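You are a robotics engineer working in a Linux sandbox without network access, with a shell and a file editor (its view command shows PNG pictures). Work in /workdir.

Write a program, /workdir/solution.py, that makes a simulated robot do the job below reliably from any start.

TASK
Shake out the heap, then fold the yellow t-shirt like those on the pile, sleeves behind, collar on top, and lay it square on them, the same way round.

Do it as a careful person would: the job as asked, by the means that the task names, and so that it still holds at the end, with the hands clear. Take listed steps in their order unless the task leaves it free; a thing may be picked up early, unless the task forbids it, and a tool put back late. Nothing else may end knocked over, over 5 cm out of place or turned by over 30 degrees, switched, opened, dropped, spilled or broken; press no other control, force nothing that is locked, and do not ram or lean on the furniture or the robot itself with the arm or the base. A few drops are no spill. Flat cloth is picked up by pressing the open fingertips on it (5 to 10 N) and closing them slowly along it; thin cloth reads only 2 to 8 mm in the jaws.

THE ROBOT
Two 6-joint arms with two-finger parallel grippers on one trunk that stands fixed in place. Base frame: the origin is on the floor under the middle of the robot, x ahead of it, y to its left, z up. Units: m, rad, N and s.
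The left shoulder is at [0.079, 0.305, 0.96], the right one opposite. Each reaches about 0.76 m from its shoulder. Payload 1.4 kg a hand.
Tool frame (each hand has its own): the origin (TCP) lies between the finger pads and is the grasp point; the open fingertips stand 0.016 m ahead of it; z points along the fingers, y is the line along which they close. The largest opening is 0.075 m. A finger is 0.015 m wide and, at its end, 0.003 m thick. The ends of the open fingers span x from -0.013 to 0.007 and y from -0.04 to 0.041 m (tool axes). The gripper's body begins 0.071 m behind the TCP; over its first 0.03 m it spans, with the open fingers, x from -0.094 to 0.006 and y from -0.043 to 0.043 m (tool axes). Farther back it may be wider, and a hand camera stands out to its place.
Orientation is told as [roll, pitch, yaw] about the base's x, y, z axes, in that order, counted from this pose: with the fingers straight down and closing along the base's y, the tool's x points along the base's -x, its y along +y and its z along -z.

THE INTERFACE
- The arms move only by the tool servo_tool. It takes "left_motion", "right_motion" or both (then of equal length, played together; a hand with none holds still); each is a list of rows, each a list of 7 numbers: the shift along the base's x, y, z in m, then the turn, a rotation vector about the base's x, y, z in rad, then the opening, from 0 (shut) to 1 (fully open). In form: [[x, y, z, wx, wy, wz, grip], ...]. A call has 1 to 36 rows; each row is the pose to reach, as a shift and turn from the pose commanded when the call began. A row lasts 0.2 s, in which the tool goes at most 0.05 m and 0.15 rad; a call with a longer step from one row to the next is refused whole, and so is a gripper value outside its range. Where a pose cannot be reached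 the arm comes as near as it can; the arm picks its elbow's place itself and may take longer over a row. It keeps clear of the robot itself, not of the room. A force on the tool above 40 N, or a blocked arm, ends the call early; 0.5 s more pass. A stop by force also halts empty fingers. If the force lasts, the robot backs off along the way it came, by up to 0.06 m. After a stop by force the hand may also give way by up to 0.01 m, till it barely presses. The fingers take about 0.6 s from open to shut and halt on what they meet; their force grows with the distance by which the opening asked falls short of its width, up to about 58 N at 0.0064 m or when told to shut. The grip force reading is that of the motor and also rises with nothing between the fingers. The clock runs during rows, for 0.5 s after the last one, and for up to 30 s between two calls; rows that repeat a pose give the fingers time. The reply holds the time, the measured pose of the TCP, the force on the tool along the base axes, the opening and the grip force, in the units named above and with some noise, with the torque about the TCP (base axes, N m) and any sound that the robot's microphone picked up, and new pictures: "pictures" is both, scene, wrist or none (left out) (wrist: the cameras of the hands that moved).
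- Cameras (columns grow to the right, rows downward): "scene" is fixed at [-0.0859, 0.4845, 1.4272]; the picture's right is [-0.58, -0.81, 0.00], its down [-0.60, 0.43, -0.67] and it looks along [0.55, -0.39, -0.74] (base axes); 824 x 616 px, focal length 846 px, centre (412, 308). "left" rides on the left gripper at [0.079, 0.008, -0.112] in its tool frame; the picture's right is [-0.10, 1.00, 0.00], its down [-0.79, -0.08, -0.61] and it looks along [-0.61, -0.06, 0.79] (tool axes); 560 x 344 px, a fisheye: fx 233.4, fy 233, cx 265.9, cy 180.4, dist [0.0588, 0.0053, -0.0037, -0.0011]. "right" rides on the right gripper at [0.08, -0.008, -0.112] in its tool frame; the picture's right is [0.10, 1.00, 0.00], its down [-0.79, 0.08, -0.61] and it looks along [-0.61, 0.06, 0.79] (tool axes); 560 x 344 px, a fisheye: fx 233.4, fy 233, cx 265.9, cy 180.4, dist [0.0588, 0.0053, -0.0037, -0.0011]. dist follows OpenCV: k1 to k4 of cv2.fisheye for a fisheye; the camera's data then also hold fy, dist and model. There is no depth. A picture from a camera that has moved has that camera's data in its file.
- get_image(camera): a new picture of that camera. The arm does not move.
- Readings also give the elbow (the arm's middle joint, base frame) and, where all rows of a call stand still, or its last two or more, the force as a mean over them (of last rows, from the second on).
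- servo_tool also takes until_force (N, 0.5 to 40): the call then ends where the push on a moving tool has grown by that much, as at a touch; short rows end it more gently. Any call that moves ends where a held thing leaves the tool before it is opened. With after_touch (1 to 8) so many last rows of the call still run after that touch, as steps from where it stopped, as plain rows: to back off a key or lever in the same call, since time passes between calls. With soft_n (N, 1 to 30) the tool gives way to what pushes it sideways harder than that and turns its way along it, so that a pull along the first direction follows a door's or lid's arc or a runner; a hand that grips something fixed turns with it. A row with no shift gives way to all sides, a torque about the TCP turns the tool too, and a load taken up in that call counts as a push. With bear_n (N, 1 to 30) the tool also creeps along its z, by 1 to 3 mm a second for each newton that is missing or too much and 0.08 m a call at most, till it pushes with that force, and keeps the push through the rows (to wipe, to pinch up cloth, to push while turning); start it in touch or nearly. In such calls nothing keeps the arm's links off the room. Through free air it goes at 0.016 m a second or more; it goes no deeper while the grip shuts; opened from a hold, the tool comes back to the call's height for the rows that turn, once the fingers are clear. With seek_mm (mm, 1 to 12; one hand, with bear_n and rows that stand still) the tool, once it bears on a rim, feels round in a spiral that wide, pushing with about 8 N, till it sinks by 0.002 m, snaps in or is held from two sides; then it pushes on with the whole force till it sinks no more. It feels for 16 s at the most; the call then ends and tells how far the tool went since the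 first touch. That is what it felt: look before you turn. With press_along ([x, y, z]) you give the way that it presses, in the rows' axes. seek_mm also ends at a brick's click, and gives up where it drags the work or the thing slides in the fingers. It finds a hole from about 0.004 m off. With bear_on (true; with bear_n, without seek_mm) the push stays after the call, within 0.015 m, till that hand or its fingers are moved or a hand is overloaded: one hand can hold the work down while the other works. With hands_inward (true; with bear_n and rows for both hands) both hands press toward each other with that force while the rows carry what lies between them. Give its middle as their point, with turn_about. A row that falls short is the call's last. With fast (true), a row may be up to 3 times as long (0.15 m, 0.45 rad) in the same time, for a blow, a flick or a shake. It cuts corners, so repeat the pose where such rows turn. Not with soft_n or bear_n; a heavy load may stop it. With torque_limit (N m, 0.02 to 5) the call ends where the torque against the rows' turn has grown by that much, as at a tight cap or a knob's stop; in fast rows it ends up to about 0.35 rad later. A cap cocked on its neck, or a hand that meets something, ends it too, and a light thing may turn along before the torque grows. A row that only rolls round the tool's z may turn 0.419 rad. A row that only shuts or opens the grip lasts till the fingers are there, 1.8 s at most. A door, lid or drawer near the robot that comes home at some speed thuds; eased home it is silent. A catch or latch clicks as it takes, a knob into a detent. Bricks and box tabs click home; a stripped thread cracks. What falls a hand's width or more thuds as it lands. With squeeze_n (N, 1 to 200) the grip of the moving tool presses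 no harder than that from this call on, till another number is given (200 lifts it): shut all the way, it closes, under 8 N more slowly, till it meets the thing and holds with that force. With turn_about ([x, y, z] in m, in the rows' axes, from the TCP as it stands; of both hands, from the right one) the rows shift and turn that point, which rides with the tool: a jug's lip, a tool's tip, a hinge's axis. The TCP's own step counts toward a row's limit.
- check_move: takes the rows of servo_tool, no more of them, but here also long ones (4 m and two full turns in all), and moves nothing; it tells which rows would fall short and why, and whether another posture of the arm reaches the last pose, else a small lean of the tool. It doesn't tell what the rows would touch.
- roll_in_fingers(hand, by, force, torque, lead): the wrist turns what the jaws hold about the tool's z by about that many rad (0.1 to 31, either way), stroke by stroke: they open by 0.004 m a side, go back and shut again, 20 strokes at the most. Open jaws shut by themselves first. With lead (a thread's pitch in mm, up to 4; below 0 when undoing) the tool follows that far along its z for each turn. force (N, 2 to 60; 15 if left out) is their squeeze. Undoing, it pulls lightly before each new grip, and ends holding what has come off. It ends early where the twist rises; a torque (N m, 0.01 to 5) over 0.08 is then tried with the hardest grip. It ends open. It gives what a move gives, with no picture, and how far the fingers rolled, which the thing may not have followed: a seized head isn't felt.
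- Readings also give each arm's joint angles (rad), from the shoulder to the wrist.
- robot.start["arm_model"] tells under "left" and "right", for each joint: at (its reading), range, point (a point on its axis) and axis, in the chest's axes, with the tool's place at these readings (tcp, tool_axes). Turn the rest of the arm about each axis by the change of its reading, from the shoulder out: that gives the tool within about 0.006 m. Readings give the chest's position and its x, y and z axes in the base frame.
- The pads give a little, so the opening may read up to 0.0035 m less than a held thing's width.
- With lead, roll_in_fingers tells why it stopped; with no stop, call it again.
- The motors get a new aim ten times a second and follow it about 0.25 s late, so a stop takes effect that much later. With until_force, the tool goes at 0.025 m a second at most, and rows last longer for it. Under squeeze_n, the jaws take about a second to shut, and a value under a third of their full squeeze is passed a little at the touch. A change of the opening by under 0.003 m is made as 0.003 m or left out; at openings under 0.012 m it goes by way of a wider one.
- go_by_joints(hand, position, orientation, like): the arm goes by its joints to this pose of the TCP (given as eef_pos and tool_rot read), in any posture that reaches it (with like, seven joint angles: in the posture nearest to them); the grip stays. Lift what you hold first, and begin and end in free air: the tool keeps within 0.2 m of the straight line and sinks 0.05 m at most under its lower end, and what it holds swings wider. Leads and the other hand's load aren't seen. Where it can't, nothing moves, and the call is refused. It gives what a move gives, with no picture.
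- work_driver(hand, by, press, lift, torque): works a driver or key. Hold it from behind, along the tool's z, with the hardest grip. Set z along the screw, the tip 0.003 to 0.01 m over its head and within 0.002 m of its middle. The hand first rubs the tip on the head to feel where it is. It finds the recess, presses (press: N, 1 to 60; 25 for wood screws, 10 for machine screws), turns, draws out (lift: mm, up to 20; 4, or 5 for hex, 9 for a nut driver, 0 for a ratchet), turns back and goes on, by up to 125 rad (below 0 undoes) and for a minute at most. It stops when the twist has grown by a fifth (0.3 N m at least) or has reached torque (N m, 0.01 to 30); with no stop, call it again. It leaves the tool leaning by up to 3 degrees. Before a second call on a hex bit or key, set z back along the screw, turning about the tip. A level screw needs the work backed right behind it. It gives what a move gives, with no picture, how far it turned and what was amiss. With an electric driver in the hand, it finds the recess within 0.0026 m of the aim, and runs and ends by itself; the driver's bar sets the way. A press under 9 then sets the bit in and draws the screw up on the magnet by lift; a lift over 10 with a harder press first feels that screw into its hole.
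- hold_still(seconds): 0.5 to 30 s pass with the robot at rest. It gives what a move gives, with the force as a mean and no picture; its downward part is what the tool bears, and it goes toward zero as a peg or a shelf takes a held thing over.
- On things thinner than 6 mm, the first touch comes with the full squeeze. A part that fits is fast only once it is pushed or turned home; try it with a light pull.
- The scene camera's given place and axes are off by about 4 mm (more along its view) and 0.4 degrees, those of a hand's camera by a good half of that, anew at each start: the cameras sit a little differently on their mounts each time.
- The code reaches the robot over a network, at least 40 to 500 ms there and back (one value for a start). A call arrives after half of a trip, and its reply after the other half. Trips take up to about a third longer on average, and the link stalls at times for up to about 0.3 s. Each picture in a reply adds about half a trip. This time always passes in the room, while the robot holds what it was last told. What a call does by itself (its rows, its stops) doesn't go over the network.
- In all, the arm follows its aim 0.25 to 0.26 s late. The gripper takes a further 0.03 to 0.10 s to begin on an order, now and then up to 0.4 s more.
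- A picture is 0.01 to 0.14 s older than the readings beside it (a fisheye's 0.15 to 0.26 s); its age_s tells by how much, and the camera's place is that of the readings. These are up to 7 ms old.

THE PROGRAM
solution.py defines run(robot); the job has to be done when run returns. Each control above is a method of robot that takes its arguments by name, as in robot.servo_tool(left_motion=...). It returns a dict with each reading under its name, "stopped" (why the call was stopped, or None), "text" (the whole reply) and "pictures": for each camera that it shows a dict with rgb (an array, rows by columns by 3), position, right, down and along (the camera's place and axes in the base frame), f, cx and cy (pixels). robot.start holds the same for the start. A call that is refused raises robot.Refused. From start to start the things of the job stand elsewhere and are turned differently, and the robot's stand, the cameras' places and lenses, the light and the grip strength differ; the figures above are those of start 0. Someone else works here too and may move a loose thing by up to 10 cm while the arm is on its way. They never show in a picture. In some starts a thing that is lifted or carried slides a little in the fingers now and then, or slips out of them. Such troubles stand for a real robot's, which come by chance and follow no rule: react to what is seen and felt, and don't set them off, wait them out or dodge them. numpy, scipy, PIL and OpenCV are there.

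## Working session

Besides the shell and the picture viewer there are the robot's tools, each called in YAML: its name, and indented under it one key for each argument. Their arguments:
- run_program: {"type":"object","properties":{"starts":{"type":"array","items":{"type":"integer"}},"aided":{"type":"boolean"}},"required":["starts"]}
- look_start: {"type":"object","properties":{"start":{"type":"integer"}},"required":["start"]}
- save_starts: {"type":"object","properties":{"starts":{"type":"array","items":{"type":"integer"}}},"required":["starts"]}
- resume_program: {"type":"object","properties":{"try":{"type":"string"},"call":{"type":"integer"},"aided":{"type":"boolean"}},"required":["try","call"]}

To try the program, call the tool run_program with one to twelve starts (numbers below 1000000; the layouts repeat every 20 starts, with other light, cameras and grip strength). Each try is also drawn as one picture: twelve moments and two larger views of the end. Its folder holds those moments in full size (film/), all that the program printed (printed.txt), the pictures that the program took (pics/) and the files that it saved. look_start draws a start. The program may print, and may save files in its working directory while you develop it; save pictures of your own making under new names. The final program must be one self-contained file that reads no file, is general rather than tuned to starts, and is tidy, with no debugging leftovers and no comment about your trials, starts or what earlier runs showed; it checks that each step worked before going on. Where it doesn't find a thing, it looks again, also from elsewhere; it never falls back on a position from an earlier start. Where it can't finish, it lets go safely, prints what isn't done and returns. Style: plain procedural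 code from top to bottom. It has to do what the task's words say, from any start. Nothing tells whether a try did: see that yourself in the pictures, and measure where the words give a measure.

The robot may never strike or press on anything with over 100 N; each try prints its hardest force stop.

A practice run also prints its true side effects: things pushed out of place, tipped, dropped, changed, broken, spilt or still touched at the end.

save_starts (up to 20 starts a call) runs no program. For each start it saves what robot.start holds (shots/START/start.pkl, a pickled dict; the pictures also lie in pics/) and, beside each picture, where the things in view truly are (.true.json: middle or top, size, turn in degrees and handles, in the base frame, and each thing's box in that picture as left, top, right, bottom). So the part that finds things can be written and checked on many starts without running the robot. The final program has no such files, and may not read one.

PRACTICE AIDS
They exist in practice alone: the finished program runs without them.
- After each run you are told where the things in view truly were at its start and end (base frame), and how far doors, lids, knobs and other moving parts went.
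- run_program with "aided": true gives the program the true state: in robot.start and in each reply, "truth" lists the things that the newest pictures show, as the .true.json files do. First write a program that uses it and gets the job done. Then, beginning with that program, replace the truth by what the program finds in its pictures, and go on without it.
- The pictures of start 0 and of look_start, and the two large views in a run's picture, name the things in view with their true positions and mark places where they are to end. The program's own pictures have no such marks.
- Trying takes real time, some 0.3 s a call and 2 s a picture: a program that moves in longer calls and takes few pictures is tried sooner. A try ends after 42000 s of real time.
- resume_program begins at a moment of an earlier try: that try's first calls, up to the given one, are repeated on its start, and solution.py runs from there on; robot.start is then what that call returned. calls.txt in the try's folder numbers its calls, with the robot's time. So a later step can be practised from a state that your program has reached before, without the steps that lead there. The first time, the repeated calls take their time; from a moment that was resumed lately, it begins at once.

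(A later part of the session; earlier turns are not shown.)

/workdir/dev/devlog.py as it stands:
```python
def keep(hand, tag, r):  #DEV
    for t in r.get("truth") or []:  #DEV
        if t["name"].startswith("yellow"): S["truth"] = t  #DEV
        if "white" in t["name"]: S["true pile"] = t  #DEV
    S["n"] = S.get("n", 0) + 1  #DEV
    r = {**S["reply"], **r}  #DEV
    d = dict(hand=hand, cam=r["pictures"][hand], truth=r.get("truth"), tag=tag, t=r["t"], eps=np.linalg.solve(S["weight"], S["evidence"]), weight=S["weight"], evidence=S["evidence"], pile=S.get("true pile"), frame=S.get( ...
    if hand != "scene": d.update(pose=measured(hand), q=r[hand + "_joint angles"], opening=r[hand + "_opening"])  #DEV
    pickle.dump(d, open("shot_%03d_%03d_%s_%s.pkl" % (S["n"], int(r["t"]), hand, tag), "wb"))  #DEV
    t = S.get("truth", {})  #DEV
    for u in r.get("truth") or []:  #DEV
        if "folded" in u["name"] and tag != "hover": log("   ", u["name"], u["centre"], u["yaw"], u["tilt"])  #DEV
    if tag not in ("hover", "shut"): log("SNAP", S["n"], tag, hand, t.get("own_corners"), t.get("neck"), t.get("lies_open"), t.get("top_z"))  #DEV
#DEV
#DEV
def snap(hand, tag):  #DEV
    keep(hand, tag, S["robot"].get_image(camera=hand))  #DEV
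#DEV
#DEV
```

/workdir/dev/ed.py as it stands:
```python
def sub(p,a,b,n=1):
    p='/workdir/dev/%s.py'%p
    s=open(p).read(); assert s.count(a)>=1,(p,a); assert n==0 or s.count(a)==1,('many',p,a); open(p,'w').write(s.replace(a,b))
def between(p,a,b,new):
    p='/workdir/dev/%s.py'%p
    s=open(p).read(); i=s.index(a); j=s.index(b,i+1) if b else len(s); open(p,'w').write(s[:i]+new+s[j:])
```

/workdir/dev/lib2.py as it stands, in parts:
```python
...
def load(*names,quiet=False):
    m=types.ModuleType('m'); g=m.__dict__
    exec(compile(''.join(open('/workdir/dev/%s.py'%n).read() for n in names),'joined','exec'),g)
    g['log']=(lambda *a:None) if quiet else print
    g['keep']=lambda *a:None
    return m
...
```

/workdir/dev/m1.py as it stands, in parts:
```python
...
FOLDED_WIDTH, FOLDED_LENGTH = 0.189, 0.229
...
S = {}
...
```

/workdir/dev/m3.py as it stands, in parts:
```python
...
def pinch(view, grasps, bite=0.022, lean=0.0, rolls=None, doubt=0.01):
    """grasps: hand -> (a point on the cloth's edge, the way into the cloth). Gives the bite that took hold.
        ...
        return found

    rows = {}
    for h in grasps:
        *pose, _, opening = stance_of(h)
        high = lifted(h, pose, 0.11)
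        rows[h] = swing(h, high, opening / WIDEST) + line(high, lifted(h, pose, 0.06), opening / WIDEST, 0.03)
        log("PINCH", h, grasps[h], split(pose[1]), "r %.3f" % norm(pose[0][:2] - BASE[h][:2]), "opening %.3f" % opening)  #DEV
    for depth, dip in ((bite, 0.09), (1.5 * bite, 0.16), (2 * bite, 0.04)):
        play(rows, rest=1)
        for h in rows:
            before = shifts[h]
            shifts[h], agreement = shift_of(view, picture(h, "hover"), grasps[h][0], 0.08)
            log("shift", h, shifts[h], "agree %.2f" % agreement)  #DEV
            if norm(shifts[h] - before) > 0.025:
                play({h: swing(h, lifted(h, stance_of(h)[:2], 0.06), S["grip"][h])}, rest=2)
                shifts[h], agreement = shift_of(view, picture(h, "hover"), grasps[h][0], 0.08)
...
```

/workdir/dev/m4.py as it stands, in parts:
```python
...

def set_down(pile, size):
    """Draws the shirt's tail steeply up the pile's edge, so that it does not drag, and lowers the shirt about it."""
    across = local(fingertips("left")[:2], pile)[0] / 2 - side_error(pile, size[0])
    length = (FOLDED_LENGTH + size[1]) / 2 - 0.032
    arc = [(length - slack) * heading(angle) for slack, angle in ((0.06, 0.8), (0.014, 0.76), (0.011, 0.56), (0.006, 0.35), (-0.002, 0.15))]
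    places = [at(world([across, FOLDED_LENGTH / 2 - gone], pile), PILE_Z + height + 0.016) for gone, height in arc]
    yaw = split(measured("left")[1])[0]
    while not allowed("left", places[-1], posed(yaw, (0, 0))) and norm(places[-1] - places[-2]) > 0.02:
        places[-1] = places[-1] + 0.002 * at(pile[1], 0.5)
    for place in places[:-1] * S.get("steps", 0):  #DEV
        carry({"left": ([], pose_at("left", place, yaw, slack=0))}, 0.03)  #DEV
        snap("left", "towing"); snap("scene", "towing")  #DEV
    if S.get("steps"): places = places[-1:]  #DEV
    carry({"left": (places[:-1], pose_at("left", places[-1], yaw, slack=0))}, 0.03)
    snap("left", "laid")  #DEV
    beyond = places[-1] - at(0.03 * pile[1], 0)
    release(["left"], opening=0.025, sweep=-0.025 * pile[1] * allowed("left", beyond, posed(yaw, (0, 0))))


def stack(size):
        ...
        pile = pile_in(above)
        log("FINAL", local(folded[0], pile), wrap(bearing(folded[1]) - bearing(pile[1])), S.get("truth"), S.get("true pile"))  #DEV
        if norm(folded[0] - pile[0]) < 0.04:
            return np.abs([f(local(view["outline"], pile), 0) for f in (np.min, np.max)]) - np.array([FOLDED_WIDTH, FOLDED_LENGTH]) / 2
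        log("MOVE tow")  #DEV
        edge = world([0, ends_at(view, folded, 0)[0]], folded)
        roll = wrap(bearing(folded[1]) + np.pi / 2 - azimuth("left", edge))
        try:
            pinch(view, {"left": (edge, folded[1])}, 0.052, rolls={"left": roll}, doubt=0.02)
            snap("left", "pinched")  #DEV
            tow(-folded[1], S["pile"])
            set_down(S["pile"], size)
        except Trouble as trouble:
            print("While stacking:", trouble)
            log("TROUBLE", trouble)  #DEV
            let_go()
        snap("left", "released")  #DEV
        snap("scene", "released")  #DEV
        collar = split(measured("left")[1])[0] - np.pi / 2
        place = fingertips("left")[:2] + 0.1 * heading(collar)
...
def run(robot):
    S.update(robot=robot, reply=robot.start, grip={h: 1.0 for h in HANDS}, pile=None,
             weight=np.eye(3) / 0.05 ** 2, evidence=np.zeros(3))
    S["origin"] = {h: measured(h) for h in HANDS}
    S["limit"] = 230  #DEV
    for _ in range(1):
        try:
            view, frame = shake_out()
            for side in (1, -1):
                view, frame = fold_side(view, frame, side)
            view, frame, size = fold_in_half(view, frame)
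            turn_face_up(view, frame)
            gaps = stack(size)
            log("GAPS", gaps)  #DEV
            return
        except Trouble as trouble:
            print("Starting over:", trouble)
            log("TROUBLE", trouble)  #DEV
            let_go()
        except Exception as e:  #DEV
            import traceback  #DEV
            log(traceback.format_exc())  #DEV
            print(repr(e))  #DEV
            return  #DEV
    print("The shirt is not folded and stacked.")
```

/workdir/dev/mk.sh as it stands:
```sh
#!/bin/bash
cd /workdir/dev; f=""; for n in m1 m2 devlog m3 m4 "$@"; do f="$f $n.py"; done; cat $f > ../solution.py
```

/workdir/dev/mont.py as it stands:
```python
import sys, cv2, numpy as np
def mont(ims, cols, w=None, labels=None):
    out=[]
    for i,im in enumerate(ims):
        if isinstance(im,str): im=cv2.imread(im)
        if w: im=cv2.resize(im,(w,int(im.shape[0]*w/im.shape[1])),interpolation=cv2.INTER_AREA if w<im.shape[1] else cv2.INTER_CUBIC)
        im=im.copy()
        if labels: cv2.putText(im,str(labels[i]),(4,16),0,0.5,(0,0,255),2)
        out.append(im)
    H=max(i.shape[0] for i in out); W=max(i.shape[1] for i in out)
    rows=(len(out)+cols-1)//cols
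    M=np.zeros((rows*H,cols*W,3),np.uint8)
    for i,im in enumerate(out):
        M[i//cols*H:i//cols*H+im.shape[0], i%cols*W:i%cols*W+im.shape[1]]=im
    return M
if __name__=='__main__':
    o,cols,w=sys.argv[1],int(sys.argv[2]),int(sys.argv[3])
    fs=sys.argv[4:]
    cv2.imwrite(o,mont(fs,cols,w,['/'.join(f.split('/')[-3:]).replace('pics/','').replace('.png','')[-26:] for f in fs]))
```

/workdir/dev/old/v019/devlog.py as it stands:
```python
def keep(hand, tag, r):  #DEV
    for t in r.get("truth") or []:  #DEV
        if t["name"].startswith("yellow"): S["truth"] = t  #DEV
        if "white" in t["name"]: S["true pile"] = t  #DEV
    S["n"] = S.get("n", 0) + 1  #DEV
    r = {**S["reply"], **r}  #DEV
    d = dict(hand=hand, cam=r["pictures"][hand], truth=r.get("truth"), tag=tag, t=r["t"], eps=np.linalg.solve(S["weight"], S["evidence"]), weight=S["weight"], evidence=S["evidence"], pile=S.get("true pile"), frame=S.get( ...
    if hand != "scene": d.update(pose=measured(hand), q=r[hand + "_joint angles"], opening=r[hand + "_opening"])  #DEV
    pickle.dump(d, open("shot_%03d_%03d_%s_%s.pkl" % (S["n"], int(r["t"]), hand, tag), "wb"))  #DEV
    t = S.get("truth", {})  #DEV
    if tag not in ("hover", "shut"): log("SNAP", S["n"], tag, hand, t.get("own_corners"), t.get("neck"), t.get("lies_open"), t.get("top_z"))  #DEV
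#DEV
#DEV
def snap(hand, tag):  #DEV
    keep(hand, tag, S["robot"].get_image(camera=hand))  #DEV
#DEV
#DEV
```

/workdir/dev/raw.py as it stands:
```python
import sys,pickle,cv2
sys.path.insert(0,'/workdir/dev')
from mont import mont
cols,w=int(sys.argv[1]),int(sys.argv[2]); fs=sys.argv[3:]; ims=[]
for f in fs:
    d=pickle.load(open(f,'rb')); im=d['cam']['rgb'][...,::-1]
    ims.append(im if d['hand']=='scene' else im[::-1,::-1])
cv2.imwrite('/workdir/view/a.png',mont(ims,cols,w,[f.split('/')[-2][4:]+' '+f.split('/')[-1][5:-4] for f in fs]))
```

```bash
cd /workdir; grep -v "blue t" runs/026_start21/log.txt | cut -c1-230; python3 dev/raw.py 3 620 runs/026_start21/shot_*scene*; cp view/a.png view/b.png;  python3 dev/raw.py 3 620 runs/026_start21/shot_*left*
```

```text
SNAP 1 flipped left [[0.439, 0.162, 0.751], [0.414, 0.307, 0.742], [0.406, 0.22, 0.747], [0.434, 0.159, 0.754]] [0.345, 0.215, 0.742] 0.29 0.797
FOLDED yellow (array([0.455, 0.243]), array([-0.995, -0.1  ])) score 0.85 print [-0.002 -0.023] 0.0026479999999999997
PINCH left (array([0.573, 0.255]), array([-0.995, -0.1  ])) (-1.4516011373026427, array([-0.042, -0.427])) r 0.499 opening 0.070
  t=375.9 (12s) left to [0.557 0.256 0.817] y-1.5 [-0.  -0.4] err [ 0.003 -0.004 -0.001] [ 0.007 -0.008  0.007] F [-10.8, -0.1, -0.9] open 0.0704   
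shift left [-0.012 -0.006] agree 0.97
eps [-0.015  0.044  0.028]
  t=377.9 (22s) left to [0.545 0.249 0.752] y-1.5 [-0.1 -0.1] err [-0.003 -0.001  0.008] [-0.01   0.011 -0.005] F [4.3, -1.6, 11.7] open 0.07   
  t=378.6 (13s) left to [0.545 0.249 0.755] y-1.5 [-0.1 -0.1] err [-0.003 -0.001  0.006] [-0.009  0.013 -0.003] F [-10.4, -1.3, 7.8] open 0.0702   
  t=385.1 (175s) left to [0.51  0.246 0.755] y-1.5 [-0.1 -0.1] err [0.002 0.001 0.005] [-0.001 -0.016 -0.004] F [-0.2, -0.5, 7.4] open 0.007   
SNAP 3 pinched left [[0.435, 0.165, 0.75], [0.413, 0.31, 0.742], [0.405, 0.223, 0.746], [0.43, 0.162, 0.752]] [0.342, 0.22, 0.742] 0.27 0.787
  t=393.0 (191s) left to [0.116 0.719 0.867] y1.9 [0. 0.] err [-0.002  0.001 -0.002] [ 0.006 -0.005 -0.016] F [1.2, 9.7, -1.2] open 0.004   
  t=394.2 (27s) left to [0.069 0.683 0.871] y2.1 [0. 0.] err [-0.001  0.     0.001] [ 0.007 -0.005 -0.014] F [-0.4, 7.0, -0.4] open 0.004   
    folded white t-shirt [0.046, 0.622, 0.771] -60.0 0
SNAP 4 towing scene [[0.12, 0.776, 0.758], [0.19, 0.671, 0.743], [0.161, 0.728, 0.759], [0.122, 0.782, 0.76]] [0.221, 0.736, 0.742] 0.23 0.885
    folded white t-shirt [0.046, 0.622, 0.771] -60.0 0
SNAP 5 towing left [[0.12, 0.776, 0.759], [0.19, 0.671, 0.743], [0.161, 0.728, 0.759], [0.122, 0.782, 0.76]] [0.221, 0.736, 0.742] 0.23 0.885
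EDGES 0.08799999999999997 0.07999999999999996 [0.004 0.06 ]
  t=395.5 (25s) left to [0.038 0.654 0.897] y2.1 [ 0. -0.] err [0.001 0.003 0.   ] [ 0.013 -0.005  0.007] F [-1.0, 7.0, -1.1] open 0.004   
    folded white t-shirt [0.044, 0.621, 0.771] -59.0 0
SNAP 6 towing left [[0.087, 0.758, 0.794], [0.17, 0.663, 0.774], [0.133, 0.714, 0.793], [0.089, 0.764, 0.794]] [0.175, 0.719, 0.753] 0.21 0.909
    folded white t-shirt [0.044, 0.621, 0.771] -59.0 0
SNAP 7 towing scene [[0.087, 0.758, 0.794], [0.17, 0.663, 0.774], [0.133, 0.714, 0.793], [0.089, 0.764, 0.794]] [0.175, 0.719, 0.753] 0.22 0.909
  t=396.7 (19s) left to [0.006 0.635 0.924] y2.1 [-0.  0.] err [-0.    -0.001 -0.002] [-0.001 -0.     0.002] F [-0.2, 7.9, -0.7] open 0.004   
    folded white t-shirt [0.044, 0.621, 0.771] -59.0 0
SNAP 8 towing left [[0.039, 0.718, 0.793], [0.123, 0.626, 0.784], [0.085, 0.674, 0.792], [0.04, 0.725, 0.795]] [0.146, 0.688, 0.77] 0.22 0.935
    folded white t-shirt [0.044, 0.621, 0.771] -59.0 0
SNAP 9 towing scene [[0.039, 0.718, 0.793], [0.123, 0.626, 0.784], [0.085, 0.674, 0.792], [0.04, 0.725, 0.795]] [0.146, 0.688, 0.77] 0.22 0.935
  t=397.9 (19s) left to [-0.016  0.623  0.897] y2.1 [0. 0.] err [ 0.002 -0.001  0.   ] [-0.005 -0.001  0.002] F [-1.0, 5.6, 0.1] open 0.004   
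    folded white t-shirt [0.044, 0.621, 0.771] -59.0 0
SNAP 10 towing left [[0.038, 0.718, 0.793], [0.123, 0.624, 0.787], [0.084, 0.674, 0.791], [0.038, 0.724, 0.794]] [0.146, 0.688, 0.773] 0.24 0.91
    folded white t-shirt [0.044, 0.621, 0.771] -59.0 0
SNAP 11 towing scene [[0.038, 0.718, 0.793], [0.123, 0.624, 0.787], [0.084, 0.674, 0.791], [0.038, 0.724, 0.794]] [0.146, 0.688, 0.773] 0.24 0.91
  t=399.1 (19s) left to [-0.035  0.612  0.864] y2.1 [0. 0.] err [-0.001 -0.     0.002] [-0.002 -0.001  0.001] F [0.0, 1.7, 1.5] open 0.004   
    folded white t-shirt [0.044, 0.621, 0.771] -59.0 0
SNAP 12 towing left [[0.035, 0.717, 0.795], [0.121, 0.622, 0.79], [0.082, 0.672, 0.793], [0.036, 0.723, 0.797]] [0.143, 0.686, 0.78] 0.26 0.878
    folded white t-shirt [0.044, 0.621, 0.771] -59.0 0
SNAP 13 towing scene [[0.035, 0.717, 0.795], [0.121, 0.622, 0.79], [0.082, 0.672, 0.793], [0.036, 0.723, 0.797]] [0.143, 0.686, 0.78] 0.26 0.878
  t=400.3 (17s) left to [-0.05   0.603  0.828] y2.1 [0. 0.] err [-0.001 -0.     0.   ] [ 0.003  0.001 -0.007] F [0.5, -0.1, 2.4] open 0.004   
    folded white t-shirt [0.044, 0.621, 0.771] -59.0 0
SNAP 14 laid left [[0.032, 0.714, 0.798], [0.116, 0.618, 0.79], [0.075, 0.667, 0.793], [0.033, 0.719, 0.8]] [0.136, 0.68, 0.783] 0.27 0.84
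  t=402.8 (37s) left to [-0.072  0.591  0.939] y2.0 [-0.  0.] err [ 0.     0.    -0.005] [-0.007 -0.004  0.014] F [0.3, 0.2, -2.1] open 0.0249   
    folded white t-shirt [0.044, 0.621, 0.771] -59.0 0
SNAP 15 released left [[0.031, 0.714, 0.799], [0.115, 0.617, 0.789], [0.074, 0.667, 0.793], [0.03, 0.718, 0.801]] [0.131, 0.677, 0.783] 0.28 0.832
    folded white t-shirt [0.044, 0.621, 0.771] -59.0 0
SNAP 16 released scene [[0.031, 0.714, 0.799], [0.115, 0.617, 0.789], [0.074, 0.667, 0.793], [0.03, 0.718, 0.801]] [0.131, 0.677, 0.783] 0.28 0.832
  t=406.7 (7s) left to [0.024 0.658 1.251] y-2.6 [-0.1  0.8] err [-0.003 -0.001  0.002] [-0.008  0.012 -0.005] F [0.4, 0.1, -1.7] open 0.0077   
  t=406.7 (7s) right to [ 0.38 -0.23  0.98] y0.3 [0. 0.] err [-0.     0.001  0.001] [ 0.003 -0.002 -0.003] F [3.6, -0.3, 0.3] open 0.0066   
SNAP 17 final left [[0.031, 0.714, 0.799], [0.115, 0.617, 0.789], [0.074, 0.667, 0.793], [0.03, 0.718, 0.801]] [0.131, 0.677, 0.783] 0.28 0.832
```

View /workdir/view/b.png

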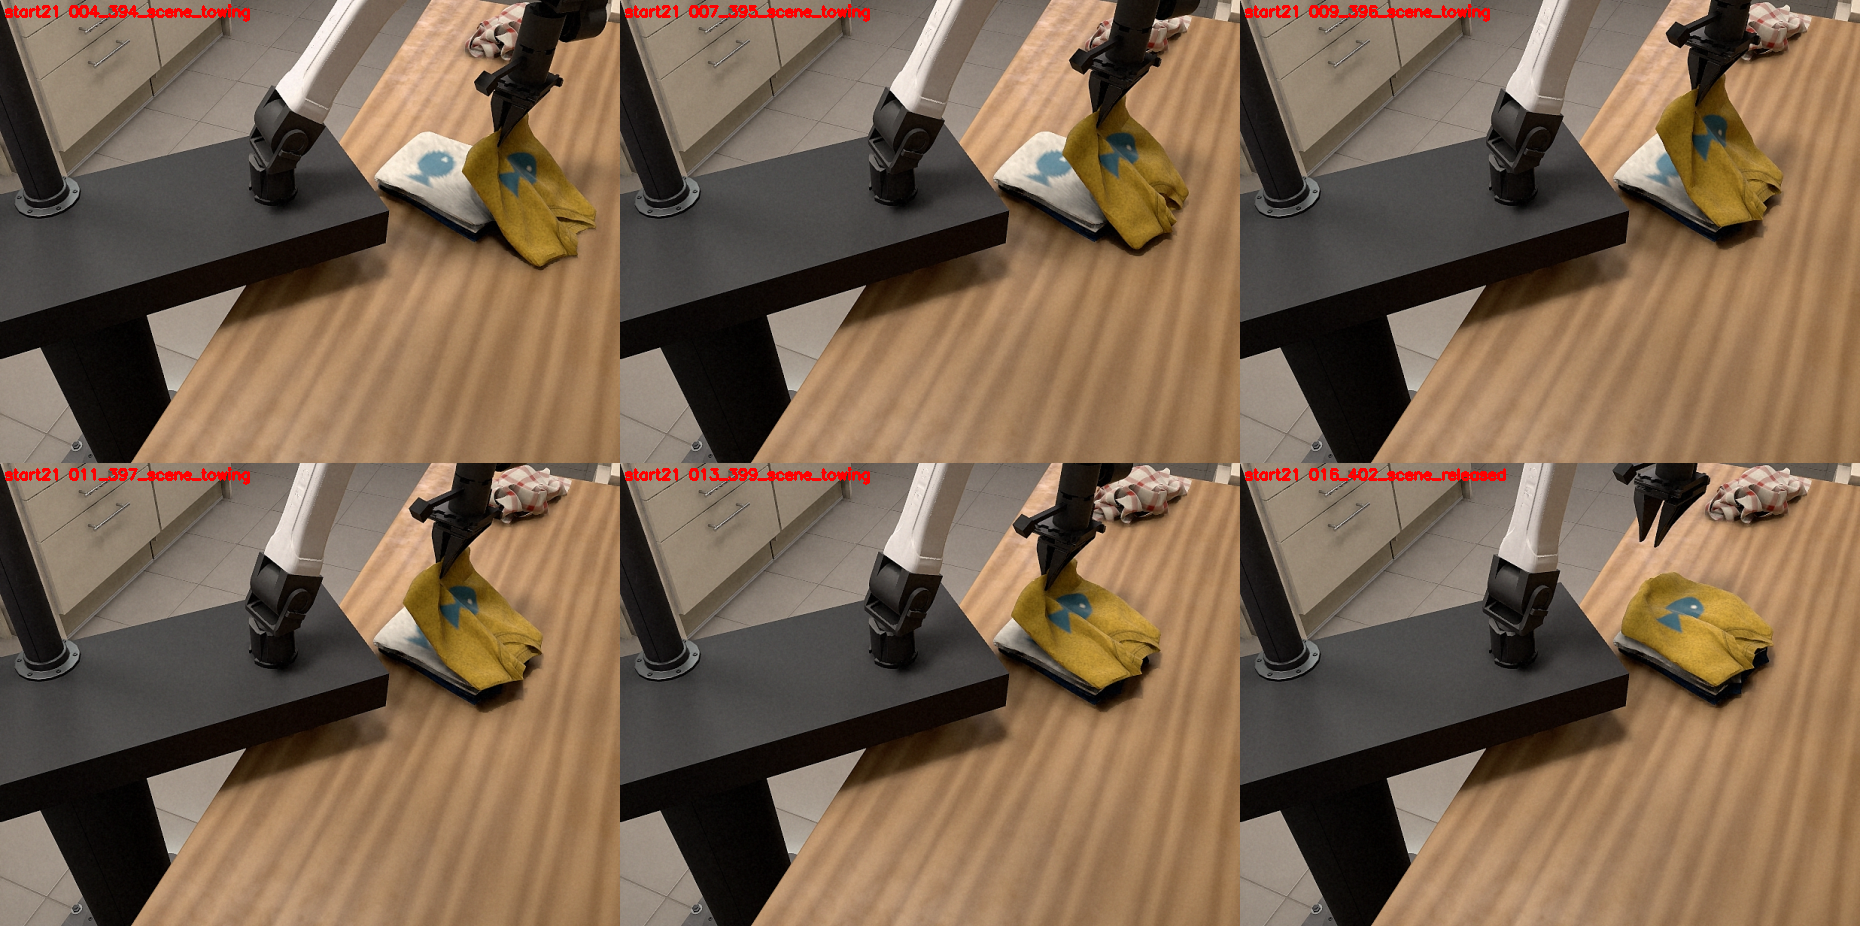

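View /workdir/view/a.png

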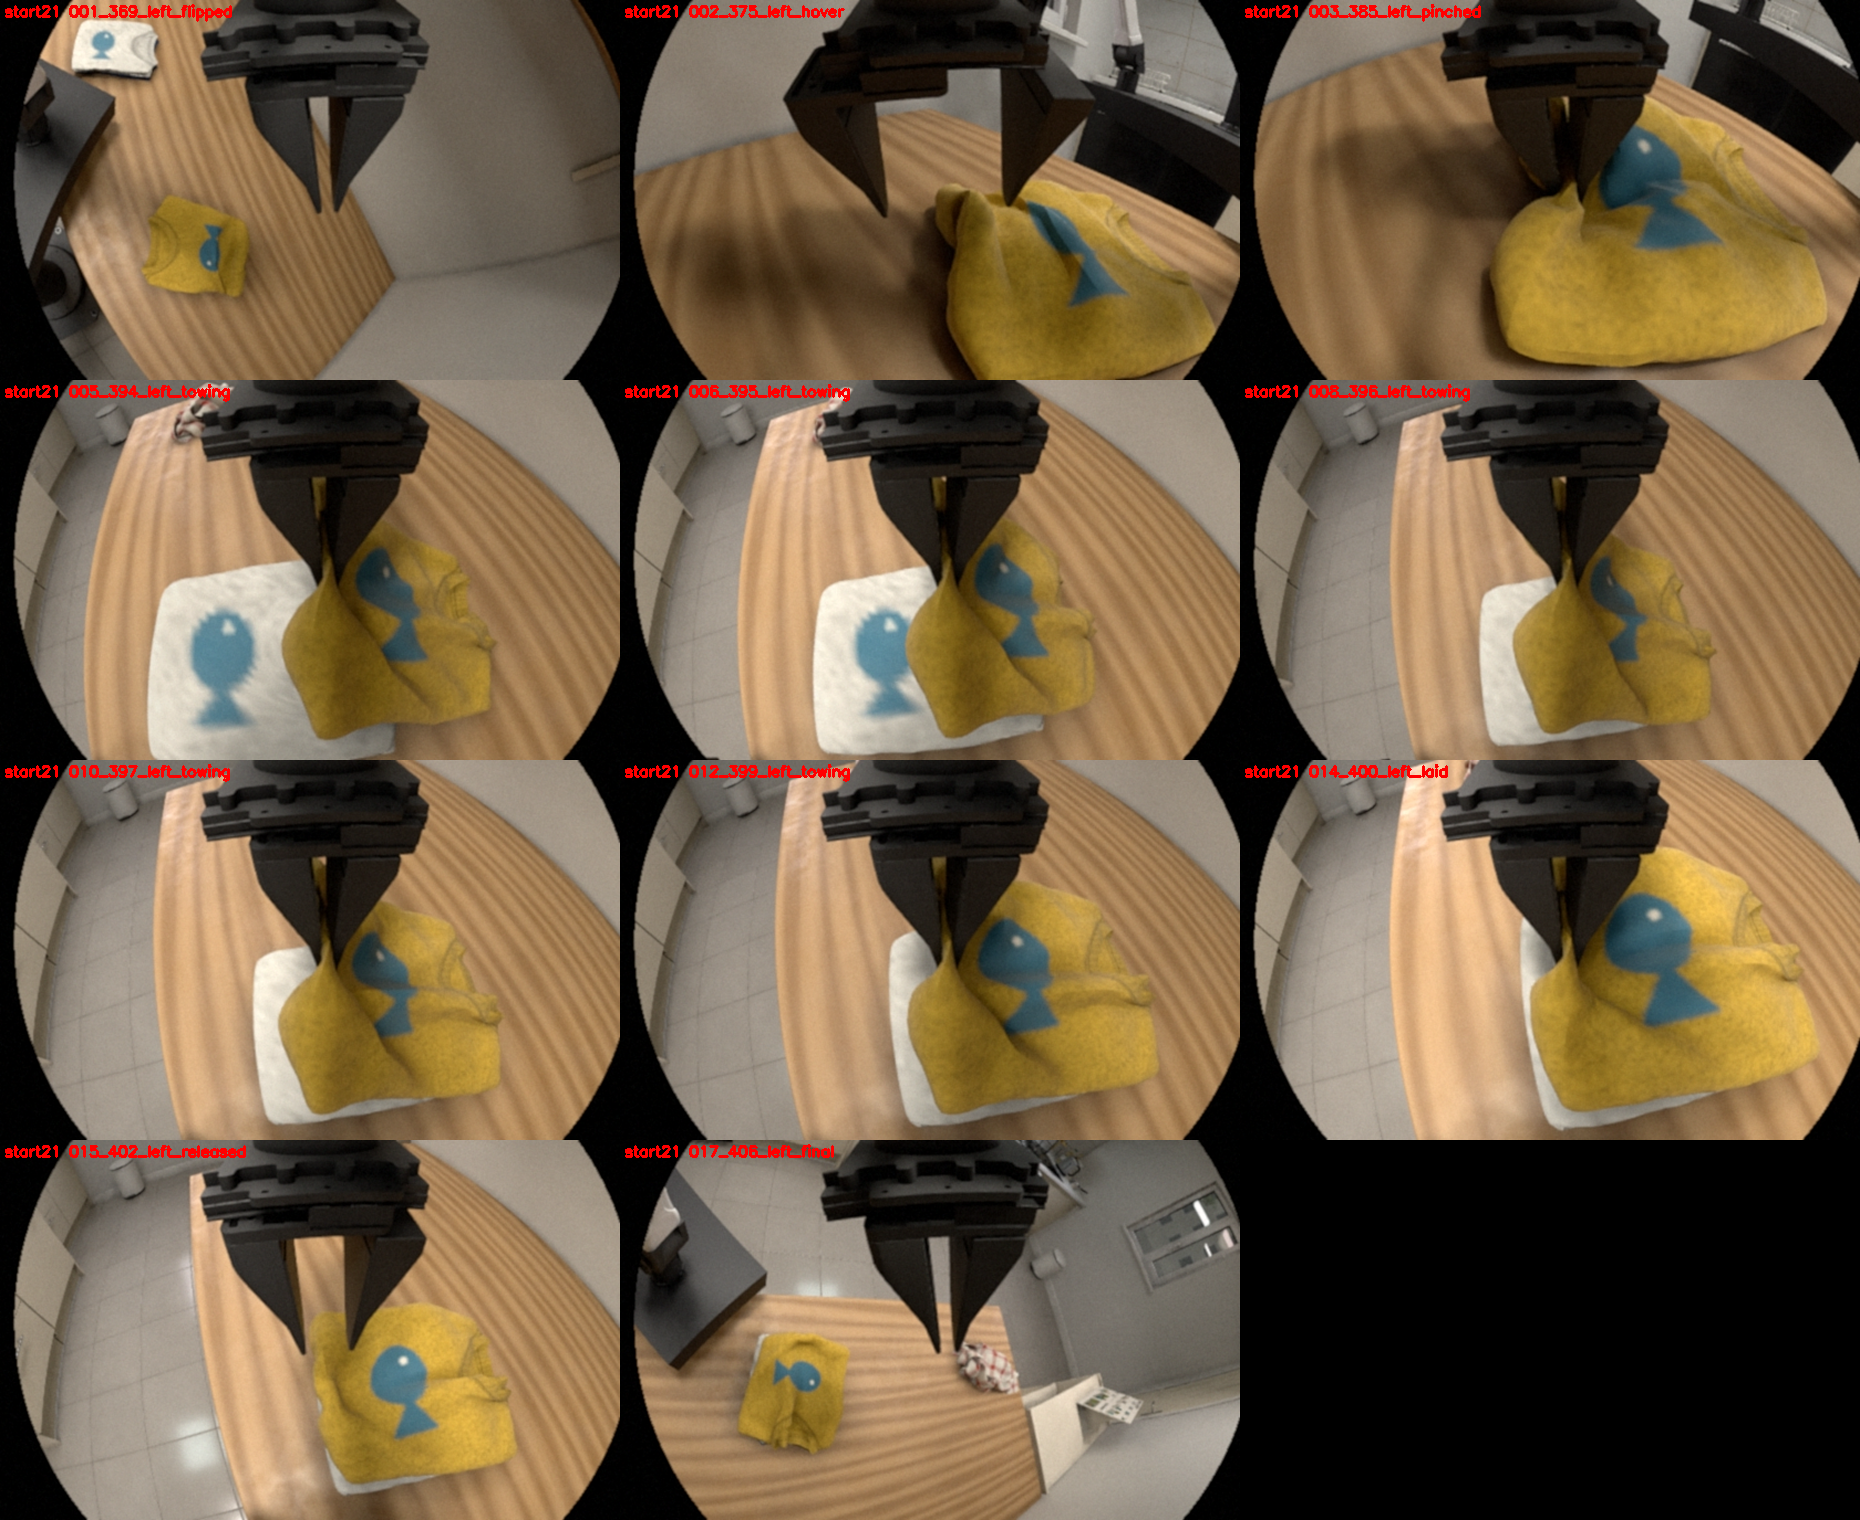

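```bash
cd /workdir; cat dev/onpile.py; cat > dev/truthpile.py <<'EOF'
import sys,pickle,glob,numpy as np
np.set_printoptions(precision=3,suppress=True,linewidth=200)
for d in sys.argv[1:]:
    fs=sorted(glob.glob(d+'/shot_*.pkl')); y=w=b=None; w0=None
    for f in fs:
        for t in pickle.load(open(f,'rb'))['truth'] or []:
            if t['name'].startswith('yellow'): y=t
            if 'white' in t['name']: w=t; w0=w0 or t
            if 'blue' in t['name']: b=t
    if not (y and w): continue
    a=np.radians(w['yaw']+90); A=np.array([[-np.sin(a),np.cos(a)],[np.cos(a),np.sin(a)]])
    L=lambda p:(np.array(p)[...,:2]-w['centre'][:2])@A.T
    print(d,'white moved',np.subtract(w['centre'],w0['centre'])[:2],w['yaw']-w0['yaw'],'| centre',L(y['centre']),'neck',L(y['neck']),'top',y['top_z'],'corners',L(y['corners']).round(3).tolist())
    if '-v' in sys.argv: print(y)
EOF
python3 dev/truthpile.py runs/02[3-6]_start21 -v; python3 dev/onpile.py 0.018 0.651 0.518 runs/026_start21/shot_005*:0.782 runs/026_start21/shot_014*:0.795  runs/026_start21/shot_015*:0.795 runs/026_start21/shot_017*:0.795 runs/024_start21/shot_008*:0.774 runs/024_start21/shot_007*:0.774
```

```text
"""onpile.py x y bearing  file:z ...  -> rectified views with the believed pile and the fingertips"""
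import sys; sys.path.insert(0,'/workdir/dev')
from lib2 import *
m=load('m1','m2',quiet=True); ims=[]; names=[]
pile=(np.array([float(sys.argv[1]),float(sys.argv[2])]),m.heading(float(sys.argv[3])))
for a in sys.argv[4:]:
    f,z=a.split(':'); f=glob.glob(f)[0]; d=shot(f); cam=cam_of(m,d); look=d['pose'][0][2]>1.2
    top=m.from_above(cam,float(z),d['eps'] if look else (0,0,0))[...,::-1].copy()
    tip=d['pose'][0]+0.016*d['pose'][1][:,2]
    on=np.linalg.norm(tip[:2]-pile[0])<0.17 or look
    fr=pile if on else (tip[:2]+0.1*d['pose'][1][:2,1]*np.sign((m.colours(top[...,::-1])['yellow'][...,None]*(m.GRID-tip[:2])).sum((0,1))@d['pose'][1][:2,1]),None)
    if not on: fr=(fr[0],m.unit(fr[0]-tip[:2]))
    st=np.arange(-0.19,0.19,0.001); pts=m.world(np.stack(np.meshgrid(-st,-st),-1),fr)
    im=np.dstack([m.sample(top[...,k],pts) for k in range(3)]).astype(np.uint8)
    P=lambda q:(int(190-q[0]*1000),int(190-q[1]*1000))
    cv2.rectangle(im,P((0.0945,0.1145)),P((-0.0945,-0.1145)),(0,0,255),1); cv2.line(im,P((0,0.19)),P((0,-0.19)),(0,0,255),1)
    if not look: cv2.circle(im,P(m.local(tip[:2],fr)),4,(0,255,0),-1)
    ims.append(im); names.append(name(f)[8:]+' %s'%z)
cv2.imwrite('/workdir/view/a.png',mont(ims,4,None,names))
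runs/023_start21 white moved [0. 0.] 0.0 | centre [ 0.025 -0.02 ] neck [0.039 0.083] top 0.833 corners [[-0.067, -0.096], [-0.068, 0.078], [0.116, 0.079], [0.097, -0.115]]
{'name': 'yellow t-shirt', 'centre': [0.016, 0.634, 0.799], 'corners': [[-0.004, 0.516, 0.789], [0.148, 0.602, 0.784], [0.056, 0.762, 0.797], [-0.102, 0.649, 0.798]], 'top_z': 0.833, 'own_corners': [[0.063, 0.744, 0.795], [0.12, 0.636, 0.79], [0.044, 0.681, 0.808], [0.007, 0.713, 0.789]], 'lies_open': 0.26, 'neck': [0.098, 0.697, 0.787]}
runs/024_start21 white moved [-0.045 -0.037] 7.0 | centre [0.013 0.055] neck [-0.023  0.167] top 0.829 corners [[-0.047, -0.047], [-0.109, 0.13], [0.063, 0.178], [0.104, -0.027]]
{'name': 'yellow t-shirt', 'centre': [0.037, 0.628, 0.797], 'corners': [[-0.008, 0.519, 0.803], [0.17, 0.576, 0.764], [0.105, 0.742, 0.783], [-0.083, 0.652, 0.806]], 'top_z': 0.829, 'own_corners': [[0.045, 0.718, 0.794], [0.118, 0.625, 0.79], [0.094, 0.666, 0.784], [0.046, 0.723, 0.796]], 'lies_open': 0.27, 'neck': [0.148, 0.667, 0.787]}
runs/025_start21 white moved [0. 0.] 0.0 | centre [ 0.004 -0.009] neck [-0.041  0.107] top 0.832 corners [[-0.054, -0.108], [-0.094, 0.104], [0.054, 0.121], [0.086, -0.089]]
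{'name': 'yellow t-shirt', 'centre': [0.036, 0.621, 0.8], 'corners': [[-0.02, 0.521, 0.802], [0.183, 0.593, 0.776], [0.124, 0.729, 0.793], [-0.074, 0.652, 0.805]], 'top_z': 0.832, 'own_corners': [[0.046, 0.708, 0.799], [0.093, 0.605, 0.787], [0.102, 0.656, 0.796], [0.054, 0.72, 0.792]], 'lies_open': 0.27, 'neck': [0.159, 0.64, 0.783]}
runs/026_start21 white moved [-0.002 -0.001] 1.0 | centre [ 0.014 -0.014] neck [0.003 0.103] top 0.832 corners [[-0.068, -0.098], [-0.096, 0.089], [0.087, 0.101], [0.102, -0.101]]
{'name': 'yellow t-shirt', 'centre': [0.025, 0.626, 0.799], 'corners': [[-0.005, 0.512, 0.794], [0.17, 0.585, 0.783], [0.086, 0.748, 0.787], [-0.095, 0.656, 0.801]], 'top_z': 0.832, 'own_corners': [[0.031, 0.714, 0.799], [0.115, 0.617, 0.789], [0.074, 0.667, 0.793], [0.03, 0.718, 0.801]], 'lies_open': 0.28, 'neck': [0.131, 0.677, 0.783]}
```

View /workdir/view/a.png

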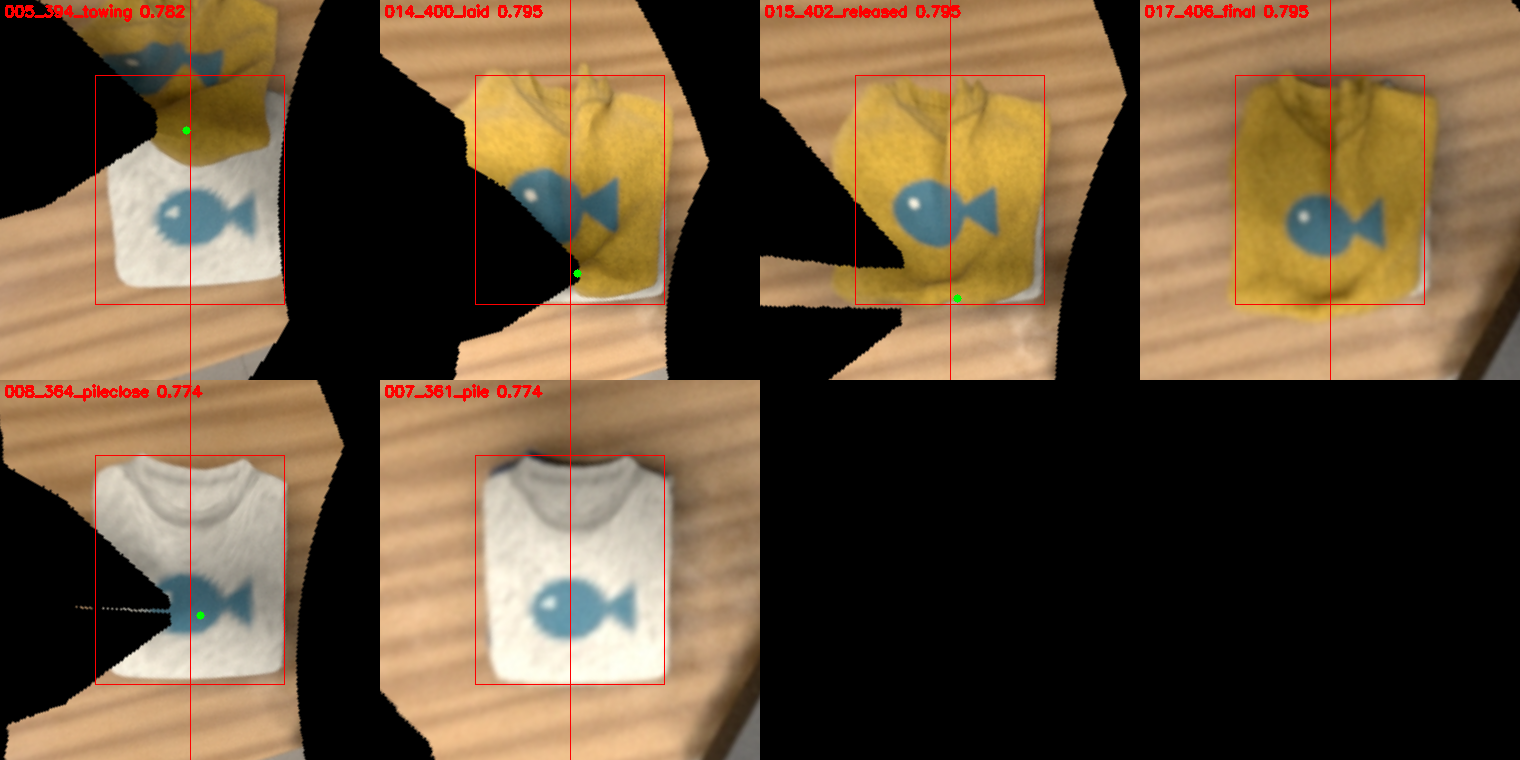

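```bash
cd /workdir/dev; cat > /tmp/e.py <<'EOF'
import sys; sys.path.insert(0,'/workdir/dev')
from ed import *
sub('m3','((bite, 0.09), (1.5 * bite, 0.16), (2 * bite, 0.04))','((bite, 0.09), (bite + 0.013, 0.16), (bite + 0.026, 0.04))')
sub('m4','def set_down(pile, size):','def set_down(pile, size, bite):')
sub('m4','length = (FOLDED_LENGTH + size[1]) / 2 - 0.032','length = (FOLDED_LENGTH + size[1]) / 2 + 0.018 - bite')
sub('m4','pinch(view, {"left": (edge, folded[1])}, 0.052,','bite = pinch(view, {"left": (edge, folded[1])}, 0.052,')
sub('m4','set_down(S["pile"], size)','snap("scene", "towing")  #DEV\n            set_down(S["pile"], size, bite)')
sub('m4','S["limit"] = 230','S["limit"] = 320')
EOF
python3 /tmp/e.py; ./mk.sh; python3 /tmp/t_dry.py 2>&1 | tail -15; cp -r /workdir/dev/m?.py /tmp/; mkdir -p old/v027; cp m?.py devlog.py old/v027/
```

```text
{'left': (array([0.304, 0.175]), array([0.719, 0.695])), 'right': (array([ 0.491, -0.019]), array([0.719, 0.695]))}
== sleeve 3.6
FLAT? body 1.000 corner 0.98 length 0.419 sleeve 0.22 (array([0.247, 0.336]), array([ 0.935, -0.355]))
True
== corner 3.8
== sleeve 3.9
== corner 4.0
== sleeve 4.1
== half 4.2
== flip 4.6
Traceback (most recent call last):
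  File "/tmp/t_dry.py", line 29, in <module>
    m.tow(np.array([1.,0]),pile); m.set_down(pile,np.array([0.19,0.225])); m.release=rel
                                  ~~~~~~~~~~^^^^^^^^^^^^^^^^^^^^^^^^^^^^^
TypeError: set_down() missing 1 required positional argument: 'bite'
```

```bash
cd /workdir/dev; sed -i 's/m.set_down(pile,np.array(\[0.19,0.225\]))/m.set_down(pile,np.array([0.19,0.225]),0.052)/' /tmp/t_dry.py; cp /tmp/t_dry.py /tmp/piles.pkl /workdir/dev/; python3 /tmp/t_dry.py 2>&1 | tail -32 | cut -c1-200; grep -c x_tow ../solution.py; tail -5 ../solution.py
```

```text
== stack 2 [0.023 0.547] [-0.028  0.487  0.811] [-0.008 -0.078] [0. 0.] yaw err -0.02 [-0.018 -0.017]
== stack 3 [0.    0.594] [-0.052  0.534  0.811] [-0.01  -0.078] [ 0. -0.] yaw err 0.00 [-0.019 -0.017]
== stack 3 [0.012 0.569] [-0.041  0.51   0.811] [-0.008 -0.078] [0. 0.] yaw err -0.03 [-0.019 -0.017]
== stack 4 [0.089 0.601] [0.068 0.525 0.811] [-0.009 -0.078] [0. 0.] yaw err -0.01 [-0.009 -0.023]
== stack 4 [0.101 0.576] [0.08  0.5   0.811] [-0.009 -0.078] [0. 0.] yaw err -0.00 [-0. -0.]
== stack 10 [0.048 0.572] [0.005 0.506 0.811] [-0.01  -0.078] [0. 0.] yaw err 0.00 [-0.016 -0.019]
== stack 10 [0.06  0.547] [0.016 0.482 0.811] [-0.008 -0.078] [0. 0.] yaw err -0.03 [-0. -0.]
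== stack 11 [0.095 0.602] [0.046 0.54  0.811] [-0.008 -0.078] [0. 0.] yaw err -0.03 [-0.017 -0.018]
== stack 11 [0.107 0.577] [0.059 0.515 0.811] [-0.008 -0.078] [-0. -0.] yaw err -0.02 [-0.017 -0.018]
== stack 12 [-0.026  0.585] [-0.082  0.529  0.811] [-0.008 -0.078] [0. 0.] yaw err -0.03 [-0.019 -0.016]
== stack 12 [-0.014  0.56 ] [-0.069  0.504  0.811] [-0.009 -0.078] [0. 0.] yaw err -0.02 [-0.019 -0.016]
== stack 13 [0.04  0.641] [-0.018  0.587  0.811] [-0.008 -0.078] [0. 0.] yaw err -0.03 [-0.02  -0.015]
== stack 13 [0.052 0.616] [-0.005  0.562  0.811] [-0.008 -0.078] [0. 0.] yaw err -0.02 [-0.02  -0.015]
== stack 14 [0.045 0.658] [0.023 0.582 0.811] [-0.008 -0.078] [0. 0.] yaw err -0.03 [-0.009 -0.023]
== stack 14 [0.057 0.633] [0.036 0.557 0.811] [-0.009 -0.078] [-0. -0.] yaw err -0.02 [-0.009 -0.023]
== stack 15 [0.031 0.655] [0.003 0.581 0.811] [-0.009 -0.078] [0. 0.] yaw err -0.03 [-0.011 -0.022]
== stack 15 [0.043 0.63 ] [0.015 0.556 0.811] [-0.009 -0.078] [0. 0.] yaw err -0.02 [-0.011 -0.022]
== stack 16 [0.066 0.591] [0.022 0.526 0.811] [-0.008 -0.078] [0. 0.] yaw err -0.04 [-0.016 -0.019]
== stack 16 [0.078 0.566] [0.034 0.501 0.811] [-0.008 -0.078] [0. 0.] yaw err -0.03 [-0.016 -0.019]
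== stack 17 [0.049 0.563] [0.027 0.487 0.811] [-0.009 -0.078] [-0.  0.] yaw err -0.01 [-0. -0.]
== stack 17 [0.061 0.538] [0.041 0.468 0.814] [-0.009 -0.072] [0. 0.] yaw err -0.01 [-0. -0.]
== stack 18 [0.032 0.614] [-0.002  0.543  0.811] [-0.009 -0.078] [0. 0.] yaw err -0.01 [-0.013 -0.021]
== stack 18 [0.044 0.589] [0.01  0.518 0.811] [-0.009 -0.078] [0. 0.] yaw err -0.01 [-0.013 -0.021]
== stack 19 [0.042 0.565] [-0.031  0.536  0.811] [-0.01  -0.078] [0. 0.] yaw err 0.00 [-0.024 -0.006]
== stack 19 [0.054 0.54 ] [-0.019  0.51   0.811] [-0.01  -0.078] [0. 0.] yaw err 0.01 [-0.024 -0.006]
== stack 6 [0.026 0.636] [-0.     0.562  0.811] [-0.009 -0.078] [0. 0.] yaw err -0.02 [-0.011 -0.022]
== stack 6 [0.038 0.611] [0.012 0.537 0.811] [-0.009 -0.078] [0. 0.] yaw err -0.02 [-0.011 -0.022]
== stack 7 [0.07  0.641] [0.008 0.592 0.811] [-0.009 -0.078] [-0. -0.] yaw err -0.02 [-0.021 -0.013]
== stack 7 [0.082 0.616] [0.02  0.567 0.811] [-0.009 -0.078] [0. 0.] yaw err -0.01 [-0.021 -0.013]
== stack 8 [0.069 0.629] [-0.003  0.596  0.811] [-0.009 -0.078] [0. 0.] yaw err -0.01 [-0.024 -0.008]
== stack 8 [0.081 0.604] [0.009 0.571 0.811] [-0.009 -0.078] [0. 0.] yaw err -0.01 [-0.024 -0.008]
11.881596803665161
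0
            import traceback  #DEV
            log(traceback.format_exc())  #DEV
            print(repr(e))  #DEV
            return  #DEV
    print("The shirt is not folded and stacked.")
```

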